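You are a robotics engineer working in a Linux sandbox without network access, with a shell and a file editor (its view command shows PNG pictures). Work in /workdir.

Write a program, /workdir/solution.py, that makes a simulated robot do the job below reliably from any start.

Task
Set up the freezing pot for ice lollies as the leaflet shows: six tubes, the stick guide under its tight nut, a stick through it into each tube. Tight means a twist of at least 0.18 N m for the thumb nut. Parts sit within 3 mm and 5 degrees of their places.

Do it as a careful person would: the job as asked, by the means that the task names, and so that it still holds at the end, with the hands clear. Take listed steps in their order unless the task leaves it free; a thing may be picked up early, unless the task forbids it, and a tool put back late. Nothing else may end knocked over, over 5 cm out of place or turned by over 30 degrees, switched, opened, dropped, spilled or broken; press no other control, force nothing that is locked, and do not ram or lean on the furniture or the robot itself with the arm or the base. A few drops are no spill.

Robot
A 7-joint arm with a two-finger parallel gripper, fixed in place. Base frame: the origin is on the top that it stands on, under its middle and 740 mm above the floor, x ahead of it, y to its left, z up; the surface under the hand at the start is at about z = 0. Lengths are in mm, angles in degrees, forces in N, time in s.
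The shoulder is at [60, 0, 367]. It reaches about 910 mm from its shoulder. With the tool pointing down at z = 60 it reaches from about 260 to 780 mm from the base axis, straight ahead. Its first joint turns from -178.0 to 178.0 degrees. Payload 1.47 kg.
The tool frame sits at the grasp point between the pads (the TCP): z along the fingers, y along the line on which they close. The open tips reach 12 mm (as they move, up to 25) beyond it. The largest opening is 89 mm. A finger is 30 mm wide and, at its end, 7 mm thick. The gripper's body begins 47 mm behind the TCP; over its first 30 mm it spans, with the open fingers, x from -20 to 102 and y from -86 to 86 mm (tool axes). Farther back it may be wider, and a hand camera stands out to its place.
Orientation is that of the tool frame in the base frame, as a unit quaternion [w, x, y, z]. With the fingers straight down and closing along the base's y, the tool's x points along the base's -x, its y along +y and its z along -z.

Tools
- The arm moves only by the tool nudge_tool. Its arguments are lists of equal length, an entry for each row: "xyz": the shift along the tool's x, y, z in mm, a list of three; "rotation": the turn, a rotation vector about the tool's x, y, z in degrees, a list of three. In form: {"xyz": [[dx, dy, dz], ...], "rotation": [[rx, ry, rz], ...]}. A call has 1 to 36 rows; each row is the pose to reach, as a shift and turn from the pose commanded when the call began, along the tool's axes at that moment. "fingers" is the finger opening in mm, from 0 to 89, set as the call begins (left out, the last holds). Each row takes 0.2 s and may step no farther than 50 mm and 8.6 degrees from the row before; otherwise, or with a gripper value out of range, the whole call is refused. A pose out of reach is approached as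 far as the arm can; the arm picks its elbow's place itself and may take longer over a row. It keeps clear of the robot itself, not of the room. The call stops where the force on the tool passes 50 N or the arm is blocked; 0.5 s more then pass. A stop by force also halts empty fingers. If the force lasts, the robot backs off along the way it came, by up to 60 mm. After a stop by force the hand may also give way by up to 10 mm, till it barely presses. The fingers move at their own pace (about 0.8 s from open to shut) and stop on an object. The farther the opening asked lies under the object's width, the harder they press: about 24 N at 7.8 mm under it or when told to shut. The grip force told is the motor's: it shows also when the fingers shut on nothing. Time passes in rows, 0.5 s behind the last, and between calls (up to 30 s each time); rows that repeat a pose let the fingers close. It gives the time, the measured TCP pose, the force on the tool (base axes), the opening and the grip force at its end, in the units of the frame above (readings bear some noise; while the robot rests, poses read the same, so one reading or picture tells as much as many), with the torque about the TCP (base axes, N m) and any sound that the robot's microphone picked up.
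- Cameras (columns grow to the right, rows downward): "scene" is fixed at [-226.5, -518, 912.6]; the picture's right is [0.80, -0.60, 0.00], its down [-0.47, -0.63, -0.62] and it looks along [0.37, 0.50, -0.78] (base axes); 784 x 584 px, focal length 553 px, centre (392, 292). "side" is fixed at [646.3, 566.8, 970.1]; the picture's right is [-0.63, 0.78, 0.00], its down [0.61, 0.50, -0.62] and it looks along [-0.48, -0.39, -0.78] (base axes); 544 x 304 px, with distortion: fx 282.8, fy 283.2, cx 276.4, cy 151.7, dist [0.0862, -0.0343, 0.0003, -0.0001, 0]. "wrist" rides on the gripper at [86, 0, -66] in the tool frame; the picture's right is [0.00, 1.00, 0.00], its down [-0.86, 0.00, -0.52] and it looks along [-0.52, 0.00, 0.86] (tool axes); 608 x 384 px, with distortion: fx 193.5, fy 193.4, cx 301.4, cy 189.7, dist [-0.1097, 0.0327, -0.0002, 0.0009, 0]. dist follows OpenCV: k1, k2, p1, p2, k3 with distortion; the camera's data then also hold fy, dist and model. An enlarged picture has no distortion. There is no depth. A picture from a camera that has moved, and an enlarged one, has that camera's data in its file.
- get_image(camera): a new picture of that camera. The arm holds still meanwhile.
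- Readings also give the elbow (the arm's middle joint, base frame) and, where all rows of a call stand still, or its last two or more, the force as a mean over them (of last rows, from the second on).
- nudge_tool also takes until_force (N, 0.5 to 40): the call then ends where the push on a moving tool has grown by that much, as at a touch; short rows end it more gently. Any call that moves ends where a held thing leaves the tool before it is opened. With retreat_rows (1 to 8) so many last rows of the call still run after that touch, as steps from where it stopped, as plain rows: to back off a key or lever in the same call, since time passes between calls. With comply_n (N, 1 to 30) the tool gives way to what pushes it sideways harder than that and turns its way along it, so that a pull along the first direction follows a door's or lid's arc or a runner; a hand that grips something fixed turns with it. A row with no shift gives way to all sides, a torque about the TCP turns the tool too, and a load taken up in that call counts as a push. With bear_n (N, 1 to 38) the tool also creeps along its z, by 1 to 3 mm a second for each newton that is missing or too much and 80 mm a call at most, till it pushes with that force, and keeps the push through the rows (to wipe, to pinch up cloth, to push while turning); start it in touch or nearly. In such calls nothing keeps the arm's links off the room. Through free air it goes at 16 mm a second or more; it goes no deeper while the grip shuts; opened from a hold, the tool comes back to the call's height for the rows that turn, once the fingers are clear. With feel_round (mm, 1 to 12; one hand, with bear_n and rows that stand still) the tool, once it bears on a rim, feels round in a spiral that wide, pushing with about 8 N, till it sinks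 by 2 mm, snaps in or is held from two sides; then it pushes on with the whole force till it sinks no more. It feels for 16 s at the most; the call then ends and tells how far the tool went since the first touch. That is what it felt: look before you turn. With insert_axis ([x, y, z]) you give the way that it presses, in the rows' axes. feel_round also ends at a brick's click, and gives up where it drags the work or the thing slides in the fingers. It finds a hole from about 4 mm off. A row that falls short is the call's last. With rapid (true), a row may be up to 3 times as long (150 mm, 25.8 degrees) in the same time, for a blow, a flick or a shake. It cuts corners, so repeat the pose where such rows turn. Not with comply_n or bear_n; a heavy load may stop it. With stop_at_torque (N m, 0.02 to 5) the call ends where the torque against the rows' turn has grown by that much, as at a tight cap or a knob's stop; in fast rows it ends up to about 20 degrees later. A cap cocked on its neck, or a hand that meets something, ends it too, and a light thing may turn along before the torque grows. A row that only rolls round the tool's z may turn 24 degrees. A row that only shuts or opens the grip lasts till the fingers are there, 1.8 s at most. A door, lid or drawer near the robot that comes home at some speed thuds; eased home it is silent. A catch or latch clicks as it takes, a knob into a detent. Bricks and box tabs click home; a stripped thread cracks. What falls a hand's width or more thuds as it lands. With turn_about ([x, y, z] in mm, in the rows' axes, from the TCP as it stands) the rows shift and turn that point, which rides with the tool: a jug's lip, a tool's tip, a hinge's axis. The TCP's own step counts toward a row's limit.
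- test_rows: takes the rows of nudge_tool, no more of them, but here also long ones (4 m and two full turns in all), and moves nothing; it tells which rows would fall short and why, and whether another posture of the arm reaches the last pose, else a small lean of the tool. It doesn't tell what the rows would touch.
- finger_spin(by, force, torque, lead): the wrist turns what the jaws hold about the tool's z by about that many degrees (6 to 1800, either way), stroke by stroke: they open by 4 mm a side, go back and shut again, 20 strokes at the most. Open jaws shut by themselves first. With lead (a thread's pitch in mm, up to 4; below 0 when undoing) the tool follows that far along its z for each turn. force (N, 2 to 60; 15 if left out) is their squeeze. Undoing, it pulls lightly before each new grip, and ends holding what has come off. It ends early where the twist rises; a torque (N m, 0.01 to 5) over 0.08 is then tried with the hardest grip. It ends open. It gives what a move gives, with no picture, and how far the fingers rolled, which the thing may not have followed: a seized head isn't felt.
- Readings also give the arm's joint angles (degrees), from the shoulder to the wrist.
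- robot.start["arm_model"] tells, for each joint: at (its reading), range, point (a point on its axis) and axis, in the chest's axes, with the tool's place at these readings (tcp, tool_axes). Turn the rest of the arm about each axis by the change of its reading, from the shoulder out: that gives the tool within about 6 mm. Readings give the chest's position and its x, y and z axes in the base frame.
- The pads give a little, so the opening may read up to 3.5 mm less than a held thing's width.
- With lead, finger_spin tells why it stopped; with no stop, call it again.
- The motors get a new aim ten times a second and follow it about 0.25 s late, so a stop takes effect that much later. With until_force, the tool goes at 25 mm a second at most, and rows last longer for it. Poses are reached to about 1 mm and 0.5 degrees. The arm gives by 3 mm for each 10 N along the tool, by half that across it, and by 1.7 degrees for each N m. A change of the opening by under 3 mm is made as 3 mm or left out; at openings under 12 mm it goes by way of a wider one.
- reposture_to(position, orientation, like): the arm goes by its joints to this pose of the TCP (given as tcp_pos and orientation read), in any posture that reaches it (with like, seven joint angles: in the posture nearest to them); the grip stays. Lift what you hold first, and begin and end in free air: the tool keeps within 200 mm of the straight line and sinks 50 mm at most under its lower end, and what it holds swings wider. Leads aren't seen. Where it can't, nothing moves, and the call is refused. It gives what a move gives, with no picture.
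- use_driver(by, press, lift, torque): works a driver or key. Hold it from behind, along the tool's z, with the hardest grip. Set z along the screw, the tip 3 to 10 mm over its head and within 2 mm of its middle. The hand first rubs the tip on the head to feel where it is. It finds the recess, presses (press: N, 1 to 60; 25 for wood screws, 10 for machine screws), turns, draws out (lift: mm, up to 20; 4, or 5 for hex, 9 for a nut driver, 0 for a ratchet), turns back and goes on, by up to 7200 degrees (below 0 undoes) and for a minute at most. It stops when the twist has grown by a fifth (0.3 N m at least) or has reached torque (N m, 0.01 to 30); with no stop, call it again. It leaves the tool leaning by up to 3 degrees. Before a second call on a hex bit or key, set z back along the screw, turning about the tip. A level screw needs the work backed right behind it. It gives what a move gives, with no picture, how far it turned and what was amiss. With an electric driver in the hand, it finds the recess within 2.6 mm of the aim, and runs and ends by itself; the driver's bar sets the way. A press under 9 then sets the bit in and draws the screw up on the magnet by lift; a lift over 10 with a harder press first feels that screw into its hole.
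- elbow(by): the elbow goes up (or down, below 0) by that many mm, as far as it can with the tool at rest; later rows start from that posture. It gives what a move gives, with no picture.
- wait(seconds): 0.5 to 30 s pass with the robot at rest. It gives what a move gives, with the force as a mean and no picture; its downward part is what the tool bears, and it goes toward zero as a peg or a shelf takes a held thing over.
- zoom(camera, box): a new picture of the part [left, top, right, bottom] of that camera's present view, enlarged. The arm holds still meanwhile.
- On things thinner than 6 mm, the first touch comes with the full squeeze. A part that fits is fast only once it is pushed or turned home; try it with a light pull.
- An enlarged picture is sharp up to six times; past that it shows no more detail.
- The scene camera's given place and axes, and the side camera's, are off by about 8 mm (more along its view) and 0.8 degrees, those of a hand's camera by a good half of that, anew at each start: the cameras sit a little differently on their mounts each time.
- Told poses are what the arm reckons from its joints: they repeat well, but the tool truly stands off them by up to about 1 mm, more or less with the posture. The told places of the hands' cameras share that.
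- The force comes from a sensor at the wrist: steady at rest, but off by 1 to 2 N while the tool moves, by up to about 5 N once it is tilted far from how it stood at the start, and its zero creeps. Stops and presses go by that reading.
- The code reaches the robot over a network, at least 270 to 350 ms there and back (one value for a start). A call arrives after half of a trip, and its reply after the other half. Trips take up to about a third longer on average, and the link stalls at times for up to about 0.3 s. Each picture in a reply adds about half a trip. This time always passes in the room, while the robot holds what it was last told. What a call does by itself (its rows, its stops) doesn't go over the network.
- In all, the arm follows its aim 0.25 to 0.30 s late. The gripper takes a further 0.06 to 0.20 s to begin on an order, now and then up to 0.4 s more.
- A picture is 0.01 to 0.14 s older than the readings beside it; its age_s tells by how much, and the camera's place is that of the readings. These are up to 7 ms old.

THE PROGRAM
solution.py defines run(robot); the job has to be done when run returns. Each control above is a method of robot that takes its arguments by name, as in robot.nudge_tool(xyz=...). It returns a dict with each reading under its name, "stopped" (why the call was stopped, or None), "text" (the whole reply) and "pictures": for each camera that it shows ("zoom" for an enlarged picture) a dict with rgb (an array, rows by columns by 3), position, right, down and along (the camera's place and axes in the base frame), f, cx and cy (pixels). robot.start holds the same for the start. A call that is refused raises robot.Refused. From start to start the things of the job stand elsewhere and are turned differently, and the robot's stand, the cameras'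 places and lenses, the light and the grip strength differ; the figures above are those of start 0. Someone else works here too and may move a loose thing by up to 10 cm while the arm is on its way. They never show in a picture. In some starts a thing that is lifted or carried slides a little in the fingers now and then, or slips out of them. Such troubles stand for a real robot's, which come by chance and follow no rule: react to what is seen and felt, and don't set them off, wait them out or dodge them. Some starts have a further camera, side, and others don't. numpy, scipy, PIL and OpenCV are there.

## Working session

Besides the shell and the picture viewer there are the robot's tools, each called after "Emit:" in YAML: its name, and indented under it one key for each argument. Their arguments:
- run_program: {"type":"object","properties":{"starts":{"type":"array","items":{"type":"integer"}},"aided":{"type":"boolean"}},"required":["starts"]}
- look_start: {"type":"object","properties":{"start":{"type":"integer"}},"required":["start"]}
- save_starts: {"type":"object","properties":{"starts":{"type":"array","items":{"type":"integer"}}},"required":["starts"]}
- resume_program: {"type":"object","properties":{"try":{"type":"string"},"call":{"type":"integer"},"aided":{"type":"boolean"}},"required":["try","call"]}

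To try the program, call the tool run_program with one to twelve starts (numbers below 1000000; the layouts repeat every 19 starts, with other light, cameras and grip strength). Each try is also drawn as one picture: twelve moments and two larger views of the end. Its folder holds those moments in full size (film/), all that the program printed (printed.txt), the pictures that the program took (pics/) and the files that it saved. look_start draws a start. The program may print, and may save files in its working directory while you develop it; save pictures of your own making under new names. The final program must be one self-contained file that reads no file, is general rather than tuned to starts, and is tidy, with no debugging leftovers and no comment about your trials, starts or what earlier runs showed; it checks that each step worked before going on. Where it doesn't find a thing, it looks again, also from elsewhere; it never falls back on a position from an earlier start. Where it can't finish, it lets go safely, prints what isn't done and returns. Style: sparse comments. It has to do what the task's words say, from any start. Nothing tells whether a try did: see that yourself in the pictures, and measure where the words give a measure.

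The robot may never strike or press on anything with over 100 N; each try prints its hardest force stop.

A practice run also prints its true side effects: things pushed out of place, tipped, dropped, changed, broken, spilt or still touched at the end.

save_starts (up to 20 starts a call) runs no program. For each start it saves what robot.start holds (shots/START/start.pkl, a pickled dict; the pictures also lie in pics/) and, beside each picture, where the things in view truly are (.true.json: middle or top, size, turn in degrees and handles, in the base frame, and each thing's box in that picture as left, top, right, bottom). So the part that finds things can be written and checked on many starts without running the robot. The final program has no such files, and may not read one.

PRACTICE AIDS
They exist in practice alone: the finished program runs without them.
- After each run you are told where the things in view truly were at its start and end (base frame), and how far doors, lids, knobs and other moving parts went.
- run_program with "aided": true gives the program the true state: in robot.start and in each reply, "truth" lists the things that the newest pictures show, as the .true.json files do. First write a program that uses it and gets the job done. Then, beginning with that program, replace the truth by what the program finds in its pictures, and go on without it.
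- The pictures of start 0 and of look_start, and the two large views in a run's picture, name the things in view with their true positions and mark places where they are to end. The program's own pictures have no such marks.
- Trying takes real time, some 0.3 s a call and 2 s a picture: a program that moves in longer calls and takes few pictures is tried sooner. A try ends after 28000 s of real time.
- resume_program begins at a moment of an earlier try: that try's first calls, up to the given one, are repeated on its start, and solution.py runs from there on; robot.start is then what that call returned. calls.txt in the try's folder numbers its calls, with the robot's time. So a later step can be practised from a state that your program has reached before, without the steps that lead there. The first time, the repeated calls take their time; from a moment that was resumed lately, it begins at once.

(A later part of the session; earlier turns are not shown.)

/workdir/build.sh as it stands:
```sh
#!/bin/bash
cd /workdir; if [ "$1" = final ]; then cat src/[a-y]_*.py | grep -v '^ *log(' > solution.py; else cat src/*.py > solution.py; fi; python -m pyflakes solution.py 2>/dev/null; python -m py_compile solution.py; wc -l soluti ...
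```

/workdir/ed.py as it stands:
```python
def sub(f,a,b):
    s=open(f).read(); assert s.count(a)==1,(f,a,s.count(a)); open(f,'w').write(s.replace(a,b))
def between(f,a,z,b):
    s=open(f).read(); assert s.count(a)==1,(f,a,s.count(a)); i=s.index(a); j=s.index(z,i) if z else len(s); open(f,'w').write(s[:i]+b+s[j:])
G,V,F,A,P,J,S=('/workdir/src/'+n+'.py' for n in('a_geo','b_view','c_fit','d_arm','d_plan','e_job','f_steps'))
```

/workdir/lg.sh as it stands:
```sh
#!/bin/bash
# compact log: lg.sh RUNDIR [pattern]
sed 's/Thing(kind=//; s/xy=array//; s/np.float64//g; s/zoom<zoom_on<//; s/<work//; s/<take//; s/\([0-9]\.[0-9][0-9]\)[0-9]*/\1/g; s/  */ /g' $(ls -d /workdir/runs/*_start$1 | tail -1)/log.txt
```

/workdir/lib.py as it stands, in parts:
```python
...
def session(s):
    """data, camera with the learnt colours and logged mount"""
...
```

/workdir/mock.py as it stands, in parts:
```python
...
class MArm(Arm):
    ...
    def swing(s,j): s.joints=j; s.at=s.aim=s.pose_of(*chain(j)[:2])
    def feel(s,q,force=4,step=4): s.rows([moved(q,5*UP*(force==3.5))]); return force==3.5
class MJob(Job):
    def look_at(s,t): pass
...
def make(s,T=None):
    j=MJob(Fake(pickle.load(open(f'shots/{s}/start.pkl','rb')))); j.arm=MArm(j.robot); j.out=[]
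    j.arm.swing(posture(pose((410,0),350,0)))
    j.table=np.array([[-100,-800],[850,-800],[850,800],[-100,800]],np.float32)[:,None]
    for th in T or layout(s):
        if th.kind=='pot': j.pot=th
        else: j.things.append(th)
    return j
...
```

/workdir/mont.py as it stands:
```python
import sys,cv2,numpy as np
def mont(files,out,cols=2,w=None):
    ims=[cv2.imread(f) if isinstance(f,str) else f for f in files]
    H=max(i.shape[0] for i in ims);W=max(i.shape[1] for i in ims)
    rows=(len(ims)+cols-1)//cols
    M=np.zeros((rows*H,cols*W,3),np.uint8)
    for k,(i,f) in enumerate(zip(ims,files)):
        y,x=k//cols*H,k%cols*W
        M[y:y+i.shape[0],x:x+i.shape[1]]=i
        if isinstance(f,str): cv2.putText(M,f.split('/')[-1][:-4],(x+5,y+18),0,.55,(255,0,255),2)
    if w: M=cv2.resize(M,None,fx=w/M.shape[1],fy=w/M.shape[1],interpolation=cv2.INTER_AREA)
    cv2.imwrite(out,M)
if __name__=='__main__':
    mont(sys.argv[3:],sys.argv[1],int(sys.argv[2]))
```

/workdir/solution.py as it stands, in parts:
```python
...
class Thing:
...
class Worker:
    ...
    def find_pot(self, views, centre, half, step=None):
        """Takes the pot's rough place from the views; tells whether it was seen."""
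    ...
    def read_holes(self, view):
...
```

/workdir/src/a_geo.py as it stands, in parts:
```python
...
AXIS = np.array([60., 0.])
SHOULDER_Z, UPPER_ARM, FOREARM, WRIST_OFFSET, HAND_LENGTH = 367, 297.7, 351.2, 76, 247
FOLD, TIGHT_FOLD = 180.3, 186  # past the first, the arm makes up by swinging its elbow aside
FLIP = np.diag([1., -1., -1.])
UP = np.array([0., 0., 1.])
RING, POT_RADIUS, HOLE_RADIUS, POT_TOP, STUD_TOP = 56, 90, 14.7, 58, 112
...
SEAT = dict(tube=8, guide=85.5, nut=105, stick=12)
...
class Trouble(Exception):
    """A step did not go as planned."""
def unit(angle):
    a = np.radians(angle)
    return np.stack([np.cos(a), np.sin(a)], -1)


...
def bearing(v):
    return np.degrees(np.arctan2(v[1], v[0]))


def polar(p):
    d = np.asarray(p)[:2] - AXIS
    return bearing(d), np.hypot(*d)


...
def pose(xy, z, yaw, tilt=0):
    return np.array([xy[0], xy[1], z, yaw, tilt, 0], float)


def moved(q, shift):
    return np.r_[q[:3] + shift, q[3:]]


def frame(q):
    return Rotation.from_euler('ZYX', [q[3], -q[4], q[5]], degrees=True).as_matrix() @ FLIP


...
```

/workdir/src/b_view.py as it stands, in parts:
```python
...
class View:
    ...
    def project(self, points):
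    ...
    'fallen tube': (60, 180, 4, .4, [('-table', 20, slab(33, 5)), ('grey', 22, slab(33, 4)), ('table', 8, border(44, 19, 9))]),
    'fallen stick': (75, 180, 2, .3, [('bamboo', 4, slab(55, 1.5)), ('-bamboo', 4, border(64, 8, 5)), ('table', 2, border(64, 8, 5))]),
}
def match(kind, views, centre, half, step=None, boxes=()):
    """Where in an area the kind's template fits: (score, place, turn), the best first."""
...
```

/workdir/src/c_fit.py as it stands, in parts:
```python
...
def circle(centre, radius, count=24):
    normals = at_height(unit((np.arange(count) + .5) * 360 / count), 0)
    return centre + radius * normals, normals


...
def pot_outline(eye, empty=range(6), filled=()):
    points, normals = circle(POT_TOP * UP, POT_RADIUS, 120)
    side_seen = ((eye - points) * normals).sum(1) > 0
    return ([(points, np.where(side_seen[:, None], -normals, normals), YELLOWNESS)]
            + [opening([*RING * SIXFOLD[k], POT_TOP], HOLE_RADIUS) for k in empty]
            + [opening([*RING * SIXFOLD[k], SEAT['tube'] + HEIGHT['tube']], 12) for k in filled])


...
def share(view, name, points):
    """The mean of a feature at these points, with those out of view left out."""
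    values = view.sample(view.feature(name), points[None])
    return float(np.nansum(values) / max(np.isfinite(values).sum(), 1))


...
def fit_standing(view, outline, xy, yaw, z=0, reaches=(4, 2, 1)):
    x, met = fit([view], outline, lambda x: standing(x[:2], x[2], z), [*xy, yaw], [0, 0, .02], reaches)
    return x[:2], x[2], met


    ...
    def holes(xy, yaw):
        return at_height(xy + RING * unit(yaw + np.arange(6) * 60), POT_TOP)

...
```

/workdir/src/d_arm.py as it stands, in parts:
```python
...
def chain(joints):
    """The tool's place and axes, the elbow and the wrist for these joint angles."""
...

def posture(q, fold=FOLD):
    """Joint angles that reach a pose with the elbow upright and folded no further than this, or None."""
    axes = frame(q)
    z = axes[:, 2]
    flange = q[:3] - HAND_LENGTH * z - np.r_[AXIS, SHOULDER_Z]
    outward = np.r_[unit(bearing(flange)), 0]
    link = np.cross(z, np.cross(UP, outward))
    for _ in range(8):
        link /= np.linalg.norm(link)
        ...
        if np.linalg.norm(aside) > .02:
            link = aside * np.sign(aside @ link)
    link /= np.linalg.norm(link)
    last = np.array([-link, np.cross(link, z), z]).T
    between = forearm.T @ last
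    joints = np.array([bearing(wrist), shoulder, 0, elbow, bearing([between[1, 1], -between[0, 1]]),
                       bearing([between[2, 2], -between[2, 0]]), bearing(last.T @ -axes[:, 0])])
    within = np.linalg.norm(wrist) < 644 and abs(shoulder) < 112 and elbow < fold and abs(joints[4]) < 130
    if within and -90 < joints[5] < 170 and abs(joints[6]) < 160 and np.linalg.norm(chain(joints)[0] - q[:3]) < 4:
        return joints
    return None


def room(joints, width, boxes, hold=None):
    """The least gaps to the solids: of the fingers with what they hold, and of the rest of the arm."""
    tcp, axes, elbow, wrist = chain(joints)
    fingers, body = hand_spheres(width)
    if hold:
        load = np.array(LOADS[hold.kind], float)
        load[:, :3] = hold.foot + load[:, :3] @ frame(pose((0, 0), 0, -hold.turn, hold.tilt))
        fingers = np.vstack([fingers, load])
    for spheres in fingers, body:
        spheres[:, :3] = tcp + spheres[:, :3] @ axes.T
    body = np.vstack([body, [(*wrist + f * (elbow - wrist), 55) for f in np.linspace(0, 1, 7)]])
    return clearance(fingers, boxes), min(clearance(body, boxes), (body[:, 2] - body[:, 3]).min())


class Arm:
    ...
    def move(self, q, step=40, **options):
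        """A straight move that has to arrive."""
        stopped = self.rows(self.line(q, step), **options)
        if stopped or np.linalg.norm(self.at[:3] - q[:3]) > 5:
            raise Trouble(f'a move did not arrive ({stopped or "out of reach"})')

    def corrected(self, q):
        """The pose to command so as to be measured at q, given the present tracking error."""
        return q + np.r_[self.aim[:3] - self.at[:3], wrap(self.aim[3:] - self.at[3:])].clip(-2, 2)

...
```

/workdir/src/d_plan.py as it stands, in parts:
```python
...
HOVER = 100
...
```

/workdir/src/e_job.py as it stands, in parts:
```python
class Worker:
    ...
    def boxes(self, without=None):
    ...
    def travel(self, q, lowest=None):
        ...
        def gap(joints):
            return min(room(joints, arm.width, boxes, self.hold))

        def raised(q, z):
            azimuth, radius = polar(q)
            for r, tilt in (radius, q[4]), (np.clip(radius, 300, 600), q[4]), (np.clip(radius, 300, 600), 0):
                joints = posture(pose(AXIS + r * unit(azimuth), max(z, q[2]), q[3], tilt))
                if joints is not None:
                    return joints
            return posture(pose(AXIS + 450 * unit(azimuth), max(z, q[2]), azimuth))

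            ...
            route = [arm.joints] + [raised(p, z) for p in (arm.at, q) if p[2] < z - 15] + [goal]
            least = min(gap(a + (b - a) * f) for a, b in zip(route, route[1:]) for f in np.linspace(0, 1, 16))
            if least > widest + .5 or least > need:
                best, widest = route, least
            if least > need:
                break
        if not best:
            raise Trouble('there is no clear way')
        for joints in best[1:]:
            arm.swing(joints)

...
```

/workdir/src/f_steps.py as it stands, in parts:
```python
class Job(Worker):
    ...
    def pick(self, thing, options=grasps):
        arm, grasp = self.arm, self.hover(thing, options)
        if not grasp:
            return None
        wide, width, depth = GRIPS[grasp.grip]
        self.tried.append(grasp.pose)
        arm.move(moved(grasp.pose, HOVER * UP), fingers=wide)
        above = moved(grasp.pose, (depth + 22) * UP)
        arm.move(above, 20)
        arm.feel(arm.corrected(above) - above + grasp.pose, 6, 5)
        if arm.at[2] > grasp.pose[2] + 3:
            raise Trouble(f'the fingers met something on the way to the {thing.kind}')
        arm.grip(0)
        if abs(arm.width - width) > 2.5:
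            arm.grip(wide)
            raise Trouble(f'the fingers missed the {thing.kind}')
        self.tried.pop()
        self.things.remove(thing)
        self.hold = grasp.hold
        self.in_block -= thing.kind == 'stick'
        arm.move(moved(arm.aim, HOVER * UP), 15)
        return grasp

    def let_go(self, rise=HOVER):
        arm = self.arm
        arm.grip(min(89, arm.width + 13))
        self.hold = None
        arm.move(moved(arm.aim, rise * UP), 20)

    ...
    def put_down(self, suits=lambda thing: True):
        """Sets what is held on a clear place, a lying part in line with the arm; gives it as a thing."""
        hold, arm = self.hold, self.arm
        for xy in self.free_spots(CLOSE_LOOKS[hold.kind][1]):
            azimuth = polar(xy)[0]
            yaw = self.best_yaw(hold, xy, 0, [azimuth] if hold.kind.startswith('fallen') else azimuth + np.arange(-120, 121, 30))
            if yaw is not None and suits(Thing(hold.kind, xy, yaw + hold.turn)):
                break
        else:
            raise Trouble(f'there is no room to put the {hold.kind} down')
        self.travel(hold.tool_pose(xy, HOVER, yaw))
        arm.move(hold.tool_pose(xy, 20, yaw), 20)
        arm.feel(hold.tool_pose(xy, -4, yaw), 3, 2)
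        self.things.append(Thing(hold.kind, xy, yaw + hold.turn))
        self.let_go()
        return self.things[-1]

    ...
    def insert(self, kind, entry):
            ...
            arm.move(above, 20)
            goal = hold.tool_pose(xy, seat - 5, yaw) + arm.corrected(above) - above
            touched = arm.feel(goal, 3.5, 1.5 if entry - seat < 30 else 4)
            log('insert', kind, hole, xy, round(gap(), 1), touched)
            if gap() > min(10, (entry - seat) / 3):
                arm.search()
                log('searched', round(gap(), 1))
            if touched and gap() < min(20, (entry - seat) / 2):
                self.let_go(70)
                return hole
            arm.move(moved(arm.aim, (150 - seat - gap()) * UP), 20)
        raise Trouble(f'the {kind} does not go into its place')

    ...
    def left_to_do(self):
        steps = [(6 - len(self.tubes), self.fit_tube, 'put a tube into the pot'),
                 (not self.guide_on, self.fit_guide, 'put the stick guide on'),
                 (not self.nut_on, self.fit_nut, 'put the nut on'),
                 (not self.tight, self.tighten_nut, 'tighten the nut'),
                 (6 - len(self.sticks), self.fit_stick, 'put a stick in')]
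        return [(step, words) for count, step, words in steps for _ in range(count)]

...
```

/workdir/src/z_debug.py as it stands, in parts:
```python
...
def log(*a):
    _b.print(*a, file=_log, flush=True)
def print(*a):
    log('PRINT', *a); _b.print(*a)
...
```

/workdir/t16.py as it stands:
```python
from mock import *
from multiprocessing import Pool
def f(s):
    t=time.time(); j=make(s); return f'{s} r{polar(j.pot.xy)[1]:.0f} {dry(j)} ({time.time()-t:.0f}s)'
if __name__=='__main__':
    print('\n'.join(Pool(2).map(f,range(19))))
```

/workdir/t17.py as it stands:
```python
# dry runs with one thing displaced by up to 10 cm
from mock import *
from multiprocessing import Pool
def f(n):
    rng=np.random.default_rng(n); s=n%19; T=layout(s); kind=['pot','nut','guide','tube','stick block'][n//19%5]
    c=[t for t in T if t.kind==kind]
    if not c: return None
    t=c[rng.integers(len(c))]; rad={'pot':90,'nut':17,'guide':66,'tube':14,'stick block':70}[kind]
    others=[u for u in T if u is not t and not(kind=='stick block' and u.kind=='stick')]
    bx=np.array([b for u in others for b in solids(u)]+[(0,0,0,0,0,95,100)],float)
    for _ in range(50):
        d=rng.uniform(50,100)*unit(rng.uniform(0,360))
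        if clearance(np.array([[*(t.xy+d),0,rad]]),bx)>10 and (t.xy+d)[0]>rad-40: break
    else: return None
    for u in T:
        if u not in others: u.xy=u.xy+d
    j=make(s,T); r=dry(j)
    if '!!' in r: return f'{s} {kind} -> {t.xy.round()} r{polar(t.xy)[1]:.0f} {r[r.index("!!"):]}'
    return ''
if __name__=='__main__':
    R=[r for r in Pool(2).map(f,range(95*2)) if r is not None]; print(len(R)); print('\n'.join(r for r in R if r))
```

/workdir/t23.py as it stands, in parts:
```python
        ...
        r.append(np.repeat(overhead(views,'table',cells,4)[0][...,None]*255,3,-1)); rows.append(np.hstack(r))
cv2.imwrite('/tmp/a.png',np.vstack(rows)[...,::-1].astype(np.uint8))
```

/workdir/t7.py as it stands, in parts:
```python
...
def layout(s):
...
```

```bash
cd /workdir && python - <<'E'
from ed import *
sub(V,"'fallen stick': (75, 180, 2, .3,","'fallen stick': (75, 180, 2, .48,")
sub(G,"FLIP = np","MAST, MAST_ROOM = np.array([-122., 170.]), 103  # how near the elbow may come to the robot's mast\nFLIP = np")
sub(A,"""    if within and -90 < joints[5] < 170 and abs(joints[6]) < 160 and np.linalg.norm(chain(joints)[0] - q[:3]) < 4:
        return joints
    return None
""","""    within = within and -90 < joints[5] < 170 and abs(joints[6]) < 160
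    tcp, _, elbow_at, _ = chain(joints)
    return joints if within and np.linalg.norm(tcp - q[:3]) < 4 and mast_gap(elbow_at) > 5 else None
""")
sub(A,"def posture(q","""def mast_gap(elbow):
    return np.linalg.norm(elbow[:2] - MAST) - MAST_ROOM


def posture(q""")
sub(A,"(body[:, 2] - body[:, 3]).min())","(body[:, 2] - body[:, 3]).min(), 4 * mast_gap(elbow))")
between(J,"        def raised(q, z):","        for joints in best[1:]","""        def raised(q, z, inner):
            azimuth, radius = polar(q)
            if q[2] > z - 15 and radius > inner:
                return []
            easy = np.clip(radius, max(inner, 310), 600)
            ways = (max(radius, inner), *q[3:5]), (easy, *q[3:5]), (easy, q[3], 0), (450, azimuth, 0)
            postures = (posture(pose(AXIS + r * unit(azimuth), max(z, q[2]), yaw, tilt)) for r, yaw, tilt in ways)
            return [next(joints for joints in postures if joints is not None)]

        if lowest is None:
            near = np.linalg.norm(q[:2] - arm.at[:2]) < 150
            lowest = min(q[2], arm.at[2]) if near else 150 + (self.hold.foot[2] if self.hold else 25)
        need, best, widest = min(20, gap(arm.joints) - 1, gap(goal) - 1), None, 2
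        for z, inner in product(np.arange(lowest, 480, 30), (0, 330)):
            route = [arm.joints, *raised(arm.at, z, inner), *raised(q, z, inner), goal]
            least = min(gap(a + (b - a) * f) for a, b in zip(route, route[1:]) for f in np.linspace(0, 1, 16))
            if least > widest + .5 or least > need:
                best, widest = route, least
            if least > need:
                break
        if not best:
            raise Trouble('there is no clear way')
""")
E
OMP_NUM_THREADS=1 python t16.py; ./lg.sh 100 | grep -B12 "missed the fallen" | cut -c1-220
```

```text
0 r334 t t10 t t t F F50 t g n-20 n T160 s s s s s s (5s)
1 r513 t t t t10 t t g n T160 s s s s s s (4s)
2 r542 t t t t t F-20 F50 t g n-20 n T160 s s10 s10 s10 s20 s20 (5s)
3 r353 t t t t t t20 e g n T160 s s s s s s (4s)
4 r316 t t t t t t10 e g n T160 s s s s s s (4s)
5 r260 t !! a pose is out of reach (0s)
6 r454 t t t t t10 t20 e g n T160 s s s s s s (4s)
7 r334 t t10 t t t t30 g n T160 s s s s s s (4s)
8 r342 t t t t t t g n-10 n T160 s s s s s s (4s)
9 r386 t t t t t t g n10 n T160 s s s s s s (4s)
10 r462 t t t10 t t t10 e g n T160 s s s s s s (4s)
11 r314 t t t t t t g n T160 s s s s s s (4s)
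12 r364 t t t10 t t t g n T160 s s s s s s (4s)
13 r321 t t t t t t g n T160 s s10 s20 s s10 s10 (4s)
14 r215 t t t t10 t10 t20 g n T160 s s s s10 s10 s20 (6s)
15 r279 t t t t t t e-10 g n T160 s s s s s s (4s)
16 r428 t t t t t10 t g n T160 s s s-10 s s s10 (4s)
17 r290 t t t t t t g n-20 n T160 s s s s s s (4s)
18 r344 t t t t t t g n T160 s s s s s s (3s)
#626 1131s move<let_go<put_down<raise_up [296.6,-485.1,125.9,-64.0,-0.0,-0.2] F[0.3,-0.3,0.3] T0.03 w18.8 [-64,30,0,112,0,38,0] 
#627 pic109 look_at<raise_up [('stick',[292,-477,3],-154,90)]
close 'fallen stick', ([ 296.72, -485.35]), yaw=(-243.99)) -> [ 293.95 -480.13] 115.4 0.99 0.91
#628 1134s swing<travel<hover<pick<raise_up [296.4,-486.1,86.3,-64.0,25.2,-0.4] F[0.4,-0.2,0.5] T0.01 w18.8 [-63,32,-1,132,1,-10,0] 
#629 1136s swing<travel<hover<pick<raise_up [270.6,-433.2,129.0,-64.4,49.8,0.2] F[0.3,-0.1,0.5] T0.0 w18.8 [-64,34,0,153,0,-57,0] 
#630 pic110 look_at<hover<pick [('stick',[292,-477,3],-154,90)]
close 'fallen stick', ([ 293.95, -480.13]), yaw=(115.97)) -> [ 294.15 -478.74] 114.8 0.99 0.9
#631 1139s move<pick<raise_up [272.2,-431.3,129.3,-65.4,49.9,0.3] F[0.3,-0.4,0.0] T0.03 w28.0 [-63,34,0,153,2,-57,0] 
#632 1141s move<pick<raise_up [272.6,-431.7,53.6,-65.4,49.9,0.3] F[0.8,-0.2,0.2] T-0.05 w28.0 [-62,52,0,144,2,-66,1] 
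#633 1143s feel<pick<raise_up [272.4,-431.3,29.5,-65.1,50.2,-0.2] F[0.3,-0.4,0.4] T0.03 w28.0 [-62,58,0,140,2,-68,1] 
#634 1144s grip<pick<raise_up [272.7,-432.2,32.1,-65.1,50.5,-0.2] F[0.4,-0.3,5.0] T-0.01 w0.0 [-62,58,0,140,2,-69,1] 
#635 1146s grip<pick<raise_up [272.7,-432.1,32.2,-65.1,50.7,-0.2] F[0.5,-0.1,0.3] T-0.02 w28.0 [-62,58,0,140,2,-69,1] 
PRINT Trouble: the fingers missed the fallen stick
```

```bash
cd /workdir && for s in 90 77 79; do ./lg.sh $s | grep -B6 "not in its hole" | grep -E "^insert|^pot|pic|PRINT" | cut -c1-200; done
```

```text
insert tube 5 [304.52 46.27] 0.0 True
#83 pic21 look_at_pot<fit_tube [('g pot',[260,80,56],142,0)]
pot 'pot', ([260.1, 79.9]), yaw=(22.53)) 1.0 {1} {0, 2, 3, 4}
PRINT Trouble: a tube is not in its hole
insert tube 4 [253.13 24.27] 0.1 True
#197 pic51 look_at_pot<fit_tube [('g pot',[260,80,56],142,0),(' tube',[304,46,46],-168,0)]
pot 'pot', ([260.48, 80.22]), yaw=(22.46)) 0.89 {0} {3}
PRINT Trouble: a tube is not in its hole
insert tube 5 [626.83 -67.9 ] -0.1 True
#150 pic42 look_at_pot<fit_tube [('g pot',[623,-11,56],34,0),(' tube',[573,14,46],3,0)]
pot 'pot', ([623.09, -12.03]), yaw=(-26.29)) 0.96 {2, 3, 4} {0, 1}
PRINT Trouble: a tube is not in its hole
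insert tube 5 [408.68 88.47] -0.5 True
#197 pic49 look_at_pot<fit_tube [('g pot',[385,139,56],-4,0),(' tube',[409,89,46],-40,0)]
pot 'pot', ([383.88, 139.2 ]), yaw=(-3.81)) 1.0 {2} {0}
PRINT Trouble: a tube is not in its hole
```

```bash
cd /workdir && cat > t24.py <<'E'
from lib import *
out=[]
for s,i,xy,yaw in (90,21,(260.1,79.9),22.53),(90,51,(260.48,80.22),22.46),(77,42,(623.09,-12.03),-26.29),(79,49,(383.88,139.2),-3.81):
    D,cam=session(s); v=View(D['log'][i]['pic'],cam); im=np.ascontiguousarray(v.rgb.astype(np.uint8)); r=[]
    for k in range(6):
        h=np.array(xy)+RING*unit(yaw+60*k)
        blue=share(v,'blue',np.vstack([circle(np.r_[h,POT_TOP],r)[0] for r in (4,7,10,12)]))
        r.append((k,round(blue,2),round(float(fit_standing(v,hole_outline,h,0)[2]),2),round(float(fit_standing(v,tube_outline,h,0,8)[2]),2)))
        for p in v.project(circle(np.r_[h,84],12)[0]): cv2.circle(im,tuple(p.astype(int)),1,(255,0,0),-1)
        cv2.putText(im,str(k),tuple(v.project(np.r_[h,84]).astype(int)),0,.6,(0,255,0))
    print(s,r); out.append(cv2.resize(im,(600,int(600*im.shape[0]/im.shape[1]))))
H=max(o.shape[0] for o in out); out=[np.pad(o,((0,H-o.shape[0]),(0,0),(0,0))) for o in out]
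cv2.imwrite('/tmp/a.png',np.vstack([np.hstack(out[:2]),np.hstack(out[2:])])[...,::-1])
E
python t24.py
```

```text
90 [(0, 0.91, 1.0, 0.5), (1, 0.0, 1.0, 1.0), (2, 0.79, 1.0, 0.56), (3, 0.86, 1.0, 0.42), (4, 0.97, 1.0, 0.64), (5, 0.0, 0.64, 1.0)]
90 [(0, 0.0, 0.58, 1.0), (1, 0.0, 0.64, 1.0), (2, 0.0, 1.0, 1.0), (3, 0.83, 1.0, 0.5), (4, 0.0, 0.58, 1.0), (5, 0.0, 0.61, 1.0)]
77 [(0, 0.99, 1.0, 0.53), (1, 0.96, 1.0, 0.67), (2, 0.03, 0.61, 1.0), (3, 0.07, 0.64, 1.0), (4, 0.0, 0.58, 1.0), (5, 0.0, 0.64, 1.0)]
79 [(0, 1.0, 1.0, 0.58), (1, 0.83, 1.0, 0.39), (2, 0.0, 0.94, 1.0), (3, 0.0, 0.58, 1.0), (4, 0.0, 0.61, 1.0), (5, 0.0, 0.64, 1.0)]
```

View /tmp/a.png

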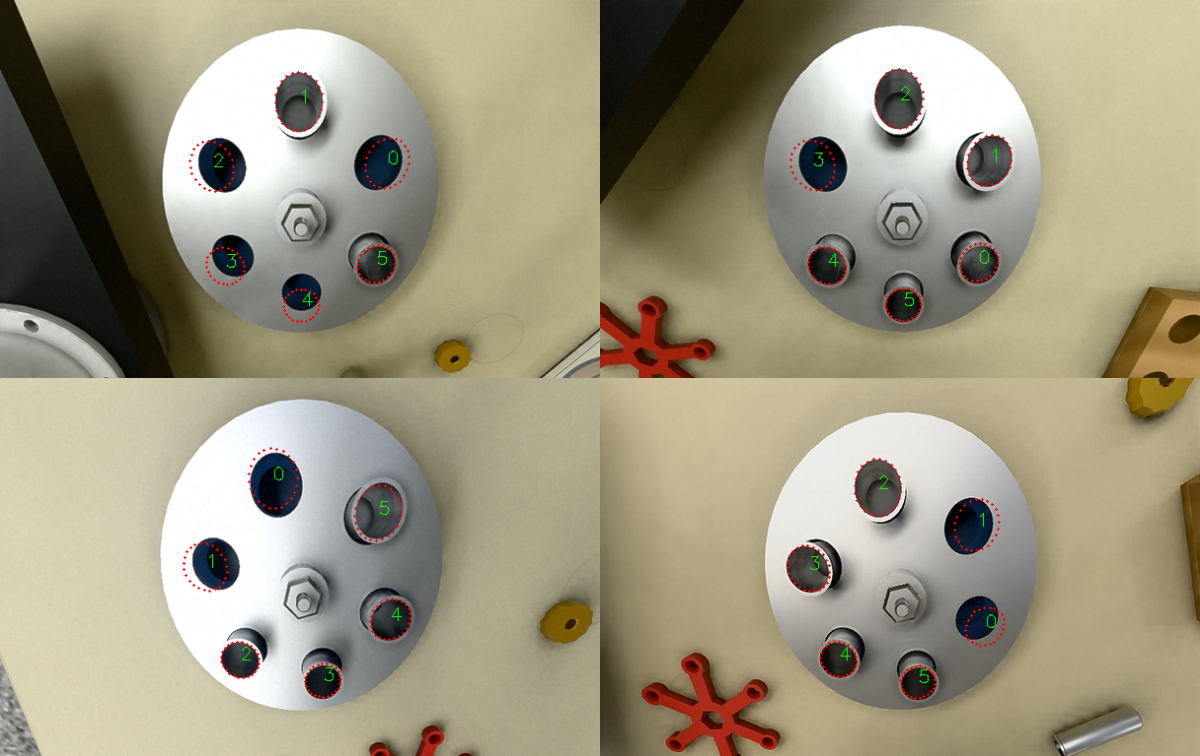

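```bash
cd /workdir && grep -A12 "def read_holes" runs/021_start90/solution.py; grep -A2 "def tube_outline" runs/021_start90/solution.py; cat > t25.py <<'E'
from mock import *
lib.log=print
import mock
D,cam=session(90); v=View(D['log'][51]['pic'],cam)
j=make(14); j.camera=cam; j.pot=Thing('pot',np.array([260.,80.]),22.); j.calibrated=True; j.pot_yaw=22
print(j.find_pot([v],j.pot.xy,12,2),j.pot,j.guide_on); j.read_holes(v)
E
python t25.py
```

```text
    def read_holes(self, view):
        pot, filled, empty = self.pot, set(), set()
        pot.xy, pot.yaw, _ = fit_standing(view, lambda eye: pot_outline(eye, ()), pot.xy, pot.yaw)
        for k, xy in enumerate(self.holes()):
            blue = share(view, 'blue', np.vstack([circle(np.r_[xy, POT_TOP], r)[0] for r in (4, 7, 10, 12)]))
            if blue > .2 and fit_standing(view, hole_outline, xy, 0)[2] > .8:
                empty.add(k)
            elif blue < .2 and fit_standing(view, tube_outline, xy, 0, SEAT['tube'])[2] > .8:
                filled.add(k)
        pot.xy, pot.yaw, met = fit_standing(view, lambda eye: pot_outline(eye, empty, filled), pot.xy, pot.yaw)
        log('pot', pot, round(met, 2), filled, empty)
        if met > .5:
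            self.tubes = (self.tubes | filled) - empty
def tube_outline(eye):
    return [opening(76 * UP, 12)]

True Thing(kind='pot', xy=array([262.,  80.]), yaw=np.float64(20.0)) False
pot Thing(kind='pot', xy=array([260.38,  80.12]), yaw=np.float64(22.3774034583551)) 0.87 {0, 1, 2, 4, 5} {3}
```

```bash
cd /workdir && python - <<'E'
from ed import *
between(J,"    def read_holes(self","    def look_at(self","""    def read_holes(self, view):
        pot, filled, empty = self.pot, set(), set()
        pot.xy, pot.yaw, _ = fit_standing(view, lambda eye: pot_outline(eye, ()), pot.xy, pot.yaw)
        for _ in range(2):
            for k, xy in enumerate(self.holes()):
                blue = share(view, 'blue', np.vstack([circle(np.r_[xy, POT_TOP], r)[0] for r in (4, 7, 10, 12)]))
                if blue > .2 and fit_standing(view, hole_outline, xy, 0)[2] > .8:
                    empty.add(k)
                elif blue < .2 and fit_standing(view, tube_outline, xy, 0, SEAT['tube'])[2] > .8:
                    filled.add(k)
            pot.xy, pot.yaw, met = fit_standing(view, lambda eye: pot_outline(eye, empty, filled), pot.xy, pot.yaw)
        log('pot', pot, round(met, 2), filled, empty)
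        if met > .5:
            self.tubes = (self.tubes | filled) - empty
        return met > .5

""")
E
cat > t25.py <<'E'
from mock import *
lib.log=print
for s,i,xy,yaw in (90,21,(260.1,79.9),22.53),(90,51,(260.48,80.22),22.46),(77,42,(623.09,-12.03),-26.29),(79,49,(383.88,139.2),-3.81):
  D,cam=session(s); v=View(D['log'][i]['pic'],cam)
  for d in (0,0),(.5,-.4):
    j=make(14); j.things=[]; j.camera=cam; j.pot=Thing('pot',np.array(xy)+d,yaw); j.calibrated=True; j.pot_yaw=yaw
    j.find_pot([v],j.pot.xy,12,2); print(s,j.pot.xy-xy,round(j.pot.yaw-yaw,1),[(k,round(float(m[0][0]),2),round(m[0][2])) for k in('pot','filled pot') for m in [match(k,[v],j.pot.xy,12,2)] if m],end=' '); j.read_holes(v)
E
python t25.py | sed "s/Thing(kind='pot', xy=array//; s/np.float64//"; ./lg.sh 100 | grep -E "(grip|feel)<pick<raise_up|feel<put_down<raise" | cut -c1-150
```

```text
90 [ 2. -2.] 0.3 [('pot', 0.85, 23), ('filled pot', 0.81, 23)] pot ([260.05,  79.89]), yaw=(22.502198151973886)) 0.98 {1, 5} {0, 2, 3, 4}
90 [ 0.5 -2.4] 0.3 [('pot', 0.85, 23), ('filled pot', 0.81, 20)] pot ([260.05,  79.89]), yaw=(22.5010446215637)) 0.98 {1, 5} {0, 2, 3, 4}
90 [ 2. -2.] -2.5 [('pot', 0.66, 20), ('filled pot', 0.81, 20)] pot ([260.39,  80.11]), yaw=(22.371172436040535)) 0.87 {0, 1, 2, 4, 5} {3}
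90 [ 0.5 -0.4] -2.5 [('pot', 0.66, 20), ('filled pot', 0.81, 20)] pot ([260.39,  80.12]), yaw=(22.371398498487988)) 0.87 {0, 1, 2, 4, 5} {3}
77 [-2.  0.] -2.3 [('pot', 0.81, 34), ('filled pot', 0.92, 31)] pot ([623.1 , -12.05]), yaw=(-26.267635682915703)) 0.88 {2, 3, 4, 5} {0, 1}
77 [-1.5 -0.4] -2.3 [('pot', 0.8, 34), ('filled pot', 0.93, 31)] pot ([623.11, -12.05]), yaw=(-26.270115468073683)) 0.88 {2, 3, 4, 5} {0, 1}
79 [-4.  0.] 1.0 [('pot', 0.72, 57), ('filled pot', 0.83, 57)] pot ([383.86, 139.15]), yaw=(-3.906318514597584)) 0.87 {2, 3, 4, 5} {0, 1}
79 [-3.5 -0.4] 1.0 [('pot', 0.72, 57), ('filled pot', 0.83, 57)] pot ([383.86, 139.15]), yaw=(-3.9083691948485586)) 0.87 {2, 3, 4, 5} {0, 1}
#186 328s feel<pick<raise_up [303.7,102.3,28.1,-20.3,0.1,0.0] F[0.0,0.0,0.2] T0.02 w47.6 [23,20,-1,166,-3,-7,46] 
#187 330s grip<pick<raise_up [303.5,102.3,28.1,-20.3,0.1,0.0] F[0.0,-0.2,0.4] T0.03 w24.8 [23,20,-1,166,-3,-7,46] 
#193 342s feel<put_down<raise_up [384.0,312.6,29.7,43.9,-0.0,0.3] F[-0.1,0.1,0.7] T0.02 w24.8 [42,33,1,131,-2,16,1] stopped in row 12: the force on th
#208 370s feel<pick<raise_up [364.2,292.8,31.2,43.4,50.1,0.4] F[0.3,0.0,0.4] T0.04 w48.0 [45,60,0,149,0,-79,1] 
#209 371s grip<pick<raise_up [364.2,292.8,31.3,43.3,50.1,0.2] F[0.0,-0.5,0.2] T0.05 w25.2 [45,60,0,149,0,-79,1] 
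#619 1117s feel<pick<raise_up [303.5,-498.4,26.3,-64.4,0.1,-0.1] F[0.2,-0.1,0.4] T0.03 w28.0 [-64,45,0,106,0,29,0] 
#620 1119s grip<pick<raise_up [303.4,-498.3,25.9,-64.4,0.1,-0.1] F[0.2,-0.1,0.3] T0.04 w5.6 [-64,45,0,106,0,29,0] 
#624 1128s feel<put_down<raise_up [296.9,-485.9,25.8,-64.0,-0.1,-0.1] F[0.4,0.1,0.6] T0.03 w5.6 [-64,44,0,109,0,27,0] stopped in row 12: the force on 
#633 1143s feel<pick<raise_up [272.4,-431.3,29.5,-65.1,50.2,-0.2] F[0.3,-0.4,0.4] T0.03 w28.0 [-62,58,0,140,2,-68,1] 
#634 1144s grip<pick<raise_up [272.7,-432.2,32.1,-65.1,50.5,-0.2] F[0.4,-0.3,5.0] T-0.01 w0.0 [-62,58,0,140,2,-69,1] 
#635 1146s grip<pick<raise_up [272.7,-432.1,32.2,-65.1,50.7,-0.2] F[0.5,-0.1,0.3] T-0.02 w28.0 [-62,58,0,140,2,-69,1] 
#677 1219s feel<pick<raise_up [285.3,-478.0,25.9,-65.1,0.1,0.1] F[0.3,-0.4,0.4] T0.02 w28.0 [-65,42,0,113,0,25,1] 
#678 1221s grip<pick<raise_up [285.2,-478.1,25.9,-65.1,0.1,0.1] F[0.3,0.0,0.5] T0.02 w5.6 [-65,42,0,113,0,25,1] 
#682 1230s feel<put_down<raise_up [297.2,-485.5,25.5,-64.1,0.3,0.0] F[0.4,-0.2,1.0] T0.02 w5.6 [-64,44,0,110,0,27,0] stopped in row 12: the force on t
#691 1245s feel<pick<raise_up [274.5,-438.2,28.6,-64.4,50.0,0.3] F[0.3,0.0,0.6] T0.0 w28.0 [-62,58,-1,139,0,-67,2] 
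#692 1247s grip<pick<raise_up [274.5,-438.2,28.8,-63.9,49.7,-0.4] F[0.2,-0.3,0.3] T0.02 w5.6 [-62,57,-1,139,0,-66,1] 
```

```bash
cd /workdir && ./lg.sh 90 | grep -E "^pot|^mount" | cut -c1-110 | head -24; ./build.sh; diff runs/021_start90/solution.py solution.py | grep -c '^[<>]'; diff runs/021_start90/solution.py solution.py | grep '^<' | cut -c1-170
```

```text
mount [-1.3 -0.01 -6.69 -0.39 -0.02 0.22] [1. 1. 1. 1. 1.] [0.1 0.12]
pot 'pot', ([260.35, 80.03]), yaw=(22.50)) 1.0 set() {0, 1, 2, 3, 4, 5}
pot 'pot', ([260.29, 80.27]), yaw=(22.50)) 1.0 set() {0, 1, 2, 3, 4, 5}
pot 'pot', ([260. , 80.08]), yaw=(22.51)) 1.0 {1} {0, 2, 3, 4, 5}
pot 'pot', ([260.07, 80.33]), yaw=(22.54)) 1.0 {1} {0, 2, 3, 4, 5}
pot 'pot', ([260.1, 79.9]), yaw=(22.53)) 1.0 {1} {0, 2, 3, 4}
pot 'pot', ([260.15, 80.11]), yaw=(22.49)) 0.96 {1, 5} {0, 2, 3, 4}
pot 'pot', ([260.13, 80.17]), yaw=(22.48)) 0.97 {1, 5} {0, 2, 3, 4}
pot 'pot', ([260.04, 79.96]), yaw=(22.52)) 0.94 {1, 5} {0, 2, 3, 4}
pot 'pot', ([260.16, 79.87]), yaw=(22.45)) 0.91 {0, 1, 5} {2, 3, 4}
pot 'pot', ([260.16, 80.54]), yaw=(22.50)) 0.93 {0, 5} {2, 3, 4}
pot 'pot', ([260.09, 80.24]), yaw=(22.64)) 0.93 {0, 1, 2, 5} {3, 4}
pot 'pot', ([260.47, 79.79]), yaw=(22.47)) 0.91 {0, 1} {3, 4}
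pot 'pot', ([260.48, 80.22]), yaw=(22.46)) 0.89 {0} {3}
pot 'pot', ([259.93, 80.05]), yaw=(22.52)) 0.91 {1, 2, 4} {3}
pot 'pot', ([260.33, 80.68]), yaw=(22.49)) 0.89 {0, 2, 4, 5} {3}
pot 'pot', ([259.99, 80.34]), yaw=(22.43)) 0.85 {0, 1, 2, 3, 4, 5} set()
pot 'pot', ([259.89, 79.97]), yaw=(22.44)) 0.75 {0, 1, 2, 3, 4, 5} set()
pot 'pot', ([259.96, 79.98]), yaw=(22.45)) 0.75 {0, 1, 2, 3, 4, 5} set()
1394 solution.py
54
<     'fallen stick': (75, 180, 2, .3, [('-table', 4, slab(55, 1.5)), ('table', 2, border(64, 8, 5))]),
<     name, z, length = ('grey', 24, 72) if kind == 'fallen tube' else ('wood', 4, 118)
<     if within and -90 < joints[5] < 170 and abs(joints[6]) < 160 and np.linalg.norm(chain(joints)[0] - q[:3]) < 4:
<         return joints
<     return None
<     return clearance(fingers, boxes), min(clearance(body, boxes), (body[:, 2] - body[:, 3]).min())
<         def raised(q, z):
<             for r, tilt in (radius, q[4]), (np.clip(radius, 300, 600), q[4]), (np.clip(radius, 300, 600), 0):
<                 joints = posture(pose(AXIS + r * unit(azimuth), max(z, q[2]), q[3], tilt))
<                 if joints is not None:
<                     return joints
<             return posture(pose(AXIS + 450 * unit(azimuth), max(z, q[2]), azimuth))
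<         for z in np.arange(lowest, 480, 30):
<             route = [arm.joints] + [raised(p, z) for p in (arm.at, q) if p[2] < z - 15] + [goal]
<         for k, xy in enumerate(self.holes()):
<             blue = share(view, 'blue', np.vstack([circle(np.r_[xy, POT_TOP], r)[0] for r in (4, 7, 10, 12)]))
<             if blue > .2 and fit_standing(view, hole_outline, xy, 0)[2] > .8:
<                 empty.add(k)
<             elif blue < .2 and fit_standing(view, tube_outline, xy, 0, SEAT['tube'])[2] > .8:
<                 filled.add(k)
<         pot.xy, pot.yaw, met = fit_standing(view, lambda eye: pot_outline(eye, empty, filled), pot.xy, pot.yaw)
```

```bash
cd /workdir && cat > t25.py <<'E'
from lib import *
D,cam=session(90); rng=np.random.default_rng(0)
for i in 21,51:
    v=View(D['log'][i]['pic'],cam)
    print([round(float(fit_standing(v,lambda eye: pot_outline(eye,()),np.array([260,80])+rng.normal(0,2,2),22.5)[1]-22.5),1) for _ in range(12)])
E
python t25.py
```

```text
[2.8, 2.7, 4.6, 2.4, 4.1, 4.6, 2.9, 2.7, 4.6, 4.5, 2.7, 4.5]
[-3.7, -3.5, 3.7, -3.7, 3.3, 3.3, -3.3, -3.4, 3.2, -3.5, 3.7, -5.5]
```

```bash
cd /workdir && python - <<'E'
from ed import *
sub(J,"pot.xy, pot.yaw, _ = fit_standing(view, lambda eye: pot_outline(eye, ()), pot.xy, pot.yaw)","pot.xy = fit_standing(view, lambda eye: pot_outline(eye, ()), pot.xy, pot.yaw)[0]")
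between(A,"def posture(q","def room(",'''def solve(q, swivel, fold):
    """Joint angles for a pose, with the elbow swung aside by swivel and folded no further than fold, or None."""
    axes = frame(q)
    z = axes[:, 2]
    flange = q[:3] - HAND_LENGTH * z - np.r_[AXIS, SHOULDER_Z]
    outward = np.r_[unit(bearing(flange)), 0]
    link = np.cross(z, np.cross(UP, outward))
    for _ in range(8):
        link /= np.linalg.norm(link)
        wrist = flange - WRIST_OFFSET * link
        span = np.linalg.norm(wrist)
        if not 90 < span < 660:
            return None
        reach = min(span, 648)
        lift = np.arccos((UPPER_ARM ** 2 + reach ** 2 - FOREARM ** 2) / (2 * UPPER_ARM * reach))
        bend = np.arccos((UPPER_ARM ** 2 + FOREARM ** 2 - reach ** 2) / (2 * UPPER_ARM * FOREARM))
        shoulder = np.degrees(np.arctan2(np.hypot(*wrist[:2]), wrist[2]) - lift) - 10.16
        elbow = 202.91 - np.degrees(bend)
        swung = Rotation.from_rotvec(swivel * wrist / span, degrees=True)
        upper, forearm = (swung * Rotation.from_euler(
            'ZY', [(bearing(wrist), shoulder), (bearing(wrist), shoulder + elbow)], degrees=True)).as_matrix()
        aside = forearm[:, 2] - (forearm[:, 2] @ z) * z
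        if np.linalg.norm(aside) > .02:
            link = aside * np.sign(aside @ link)
    link /= np.linalg.norm(link)
    last = np.array([-link, np.cross(link, z), z]).T
    between, lean = forearm.T @ last, np.sign(shoulder)
    joints = np.array([bearing(lean * upper[:, 2]), lean * np.degrees(np.arccos(min(upper[2, 2], 1))),
                       bearing(lean * upper[2] * [-1, 1, 0]), elbow, bearing([between[1, 1], -between[0, 1]]),
                       bearing([between[2, 2], -between[2, 0]]), bearing(last.T @ -axes[:, 0])])
    within = span < 644 and abs(shoulder) < 112 and elbow < fold and abs(joints[4]) < 130
    if within and -90 < joints[5] < 170 and abs(joints[6]) < 160 and np.linalg.norm(chain(joints)[0] - q[:3]) < 4:
        return joints
    return None


def posture(q, fold=FOLD):
    """Joint angles for a pose, with the elbow upright unless the mast is in its way, or None."""
    for swivel in 0, 12, -12, 24, -24:
        joints = solve(q, swivel, fold)
        if joints is None or mast_gap(chain(joints)[2]) > 8:
            return joints
    return None


''')
sub(S,"""        arm.feel(arm.corrected(above) - above + grasp.pose, 6, 5)
""","""        goal = arm.corrected(above) - above + grasp.pose
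        if thing.kind == 'fallen stick':  # so thin that the fingertips have to be on the table
            arm.feel(moved(goal, -4 * UP), 2.5, 1.5)
        else:
            arm.feel(goal, 6, 5)
""")
sub(S,"""        self.hold = grasp.hold
""","""        self.hold = grasp.hold
        self.hold.foot += (grasp.pose[2] - arm.at[2]) * UP @ frame(grasp.pose)
""")
E
sed -i 's/def feel(s,q,force=4,step=4): s.rows(\[moved(q,5\*UP\*(force==3.5))\])/def feel(s,q,force=4,step=4): s.rows([moved(q,UP*{3.5:5,2.5:4}.get(force,0))])/' mock.py
OMP_NUM_THREADS=1 python t16.py; time OMP_NUM_THREADS=1 python t17.py
```

```text
0 r334 t t10 t t t F F50 t g n-20 n T160 s s s s s s (6s)
1 r513 t t t t10 t t g n T160 s s s s s s (5s)
2 r542 t t t t t F-20 F50 t g n-20 n T160 s s10 s10 s10 s20 s20 (6s)
3 r353 t t t t t t20 e g n T160 s s s s s s (5s)
4 r316 t t t t t t10 e g n T160 s s s s s s (5s)
5 r260 t t t t t t10 e g n T160 s s s s s s10 (6s)
6 r454 t t t t t10 t20 e g n T160 s s s s s s (5s)
7 r334 t t10 t t t t30 g n T160 s s s s s s (5s)
8 r342 t t t t t t g n-10 n T160 s s s s s s (5s)
9 r386 t t t t t t g n10 n T160 s s s s s s (5s)
10 r462 t t t10 t t t10 e g n T160 s s s s s s (5s)
11 r314 t t t t t t g n T160 s s s s s s (4s)
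12 r364 t t t10 t t t g n T160 s s s s s s (4s)
13 r321 t t t t t t g n T160 s s s10 s s s (5s)
14 r215 t t t t10 t10 t20 g n T160 s s s s10 s10 s20 (7s)
15 r279 t t t t t t e-10 g n T160 s s s s s s (5s)
16 r428 t t t t t10 t g n T160 s s s-10 s s s10 (5s)
17 r290 t t t t t t g n-20 n T160 s s s s s s (5s)
18 r344 t t t t t t g n T160 s s s s s s (4s)
164
4 pot -> [211. 189.] r242 !! the hand cannot bring a tube to its place
11 pot -> [317. -18.] r257 !! there is no clear way
14 pot -> [201. 150.] r206 !! the hand cannot bring a tube to its place
2 nut -> [ 112. -104.] r116 !! no nut was found that the hand can get at
17 nut -> [125.  -6.] r65 !! no nut was found that the hand can get at
0 pot -> [348.  73.] r297 !! there is no clear way
5 pot -> [241. -16.] r182 !! a pose is out of reach
11 pot -> [318.  -6.] r258 !! there is no clear way
15 pot -> [173. 177.] r210 !! the hand cannot bring a tube to its place
8 nut -> [ 97. 193.] r196 !! no nut was found that the hand can get at
17 nut -> [106. -90.] r101 !! no nut was found that the hand can get at
7 tube -> [141. 214.] r229 !! no tube was found that the hand can get at
real	6m42.252s
user	13m5.560s
sys	0m0.197s
```

```bash
cd /workdir && cat t18.py; cat > t18.py <<'E'
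from mock import *
import traceback
def case(s,kind,xy):
    T=layout(s); t=min((t for t in T if t.kind==kind),key=lambda t:np.linalg.norm(t.xy-xy)); t.xy=np.array(xy,float)
    j=make(s,T); tv=j.travel
    def travel(q,lowest=None):
        j.last=(j.arm.at,q); return tv(q,lowest)
    j.travel=travel
    try:
        while j.left_to_do(): j.left_to_do()[0][0]()
        print(s,'ok',' '.join(j.out))
    except Trouble as e:
        print(s,' '.join(j.out),e,[f.name for f in traceback.extract_tb(e.__traceback__)][1:])
        a,q=j.last; print(' from',a.round(),j.arm.joints.round(),room(j.arm.joints,j.arm.width,j.boxes(),j.hold),'to',q.round(),posture(q,TIGHT_FOLD), posture(q,TIGHT_FOLD) is not None and room(posture(q,TIGHT_FOLD),j.arm.width,j.boxes(),j.hold))
if __name__=='__main__':
  for c in (11,'pot',(317,-18)),(0,'pot',(348,73)),(11,'pot',(318,-6)),(5,'pot',(241,-16)),(4,'pot',(211,189)): case(*c)
E
python t18.py
```

```text
from mock import *
import traceback
def case(s,kind,xy):
    T=layout(s); t=next(t for t in T if t.kind==kind); t.xy=np.array(xy,float); j=make(s,T)
    tv=j.travel
    def travel(q,lowest=None):
        try: tv(q,lowest)
        except Trouble:
            bx=j.boxes(); g=posture(q,186)
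            print([f.name for f in traceback.extract_stack()[-5:-1]],j.arm.at,j.arm.joints.round(),q,g.round(),j.arm.width,j.hold and j.hold.kind,np.round(room(j.arm.joints,j.arm.width,bx,j.hold)),np.round(room(g,j.arm.width,bx,j.hold))); raise
    j.travel=travel; print(dry(j))
case(11,'pot',(317,-18)); case(0,'pot',(348,73)); case(7,'guide',(230,-111)); case(4,'pot',(211,189))
11 t t t t t t10 there is no clear way ['fit_guide', 'insert', 'take', 'pick', 'pick', 'hover', 'hover', 'travel', 'travel']
 from [263.  -3. 162. -84.  10.   0.] [ -4. -10.   0. 179. -47.  13. 126.] (np.float64(4.759406449542833), np.float64(35.43990437708068)) to [ 268. -235.  119.  -74.    0.    0.] [-48.49  -1.06  -0.   160.91  -0.    20.15  25.51] (np.float64(59.44147590903157), np.float64(84.50573913506186))
0 t t10 there is no clear way ['fit_tube', 'insert', 'take', 'pick', 'pick', 'hover', 'hover', 'travel', 'travel']
 from [310.  30. 162.  14.  10.   0.] [ -2.  -1.   0. 179. -21.  -8.   5.] (np.float64(4.846879143130444), np.float64(48.78089680566035)) to [292. 226. 182.  40.   0.   0.] [ 44.25 -12.57  -0.   157.46   0.    35.1    4.25] (np.float64(81.30156737737416), np.float64(150.7588960457142))
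11 t t t t t t10 there is no clear way ['fit_guide', 'insert', 'take', 'pick', 'pick', 'hover', 'hover', 'travel', 'travel']
 from [263.   9. 162. -81.  10.   0.] [ -1. -10.  -0. 179. -47.  14. 127.] (np.float64(4.765662938080563), np.float64(36.33683435725634)) to [ 268. -235.  119.  -74.    0.    0.] [-48.49  -1.06  -0.   160.91  -0.    20.15  25.51] (np.float64(59.44147590903157), np.float64(84.50573913506186))
5 t t t10 t-10 t20 a pose is out of reach ['fit_tube', 'insert', 'travel', 'travel']
 from [241. -38. 236.  95.  20.  -0.] [ -19.  -48.  -13.  170.    8.   68. -125.] (np.float64(38.91956922406091), np.float64(70.32817272029598)) to [201. -58. 236.  95.  20.   0.] None False
4 t t t t t10 the hand cannot bring a tube to its place ['fit_tube', 'insert', 'take']
 from [ 249.  195.  234. -169.   10.    0.] [  46.  -36.    0.  177.    8.   47. -151.] (np.float64(38.18384141399598), np.float64(55.889545942384274)) to [176. 147. 234. 191.  10.   0.] [  45.39  -49.14   -0.    170.1     6.04   67.47 -148.72] (np.float64(96.56721993979872), np.float64(90.60640875420172))
```

```bash
cd /workdir && python - <<'E'
from ed import *
sub(S,"def let_go(self, rise=HOVER):","def let_go(self):")
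sub(S,"arm.move(moved(arm.aim, rise * UP), 20)","arm.move(moved(arm.aim, HOVER * UP), 20)")
sub(S,"self.let_go(70)","self.let_go()")
E
python t18.py 2>&1 | cut -c1-100 | grep -v from; ./build.sh
```

```text
11 ok t t t t t t10 g n T160 s s s s s s10
0 ok t t10 t t t F F50 t g n-20 n T160 s s s s s s
11 ok t t t t t t10 g n T160 s s s s s s10
5 t t t10 t-10 t20 a pose is out of reach ['fit_tube', 'insert', 'travel', 'travel']
4 t t t t t10 the hand cannot bring a tube to its place ['fit_tube', 'insert', 'take']
1411 solution.py
```

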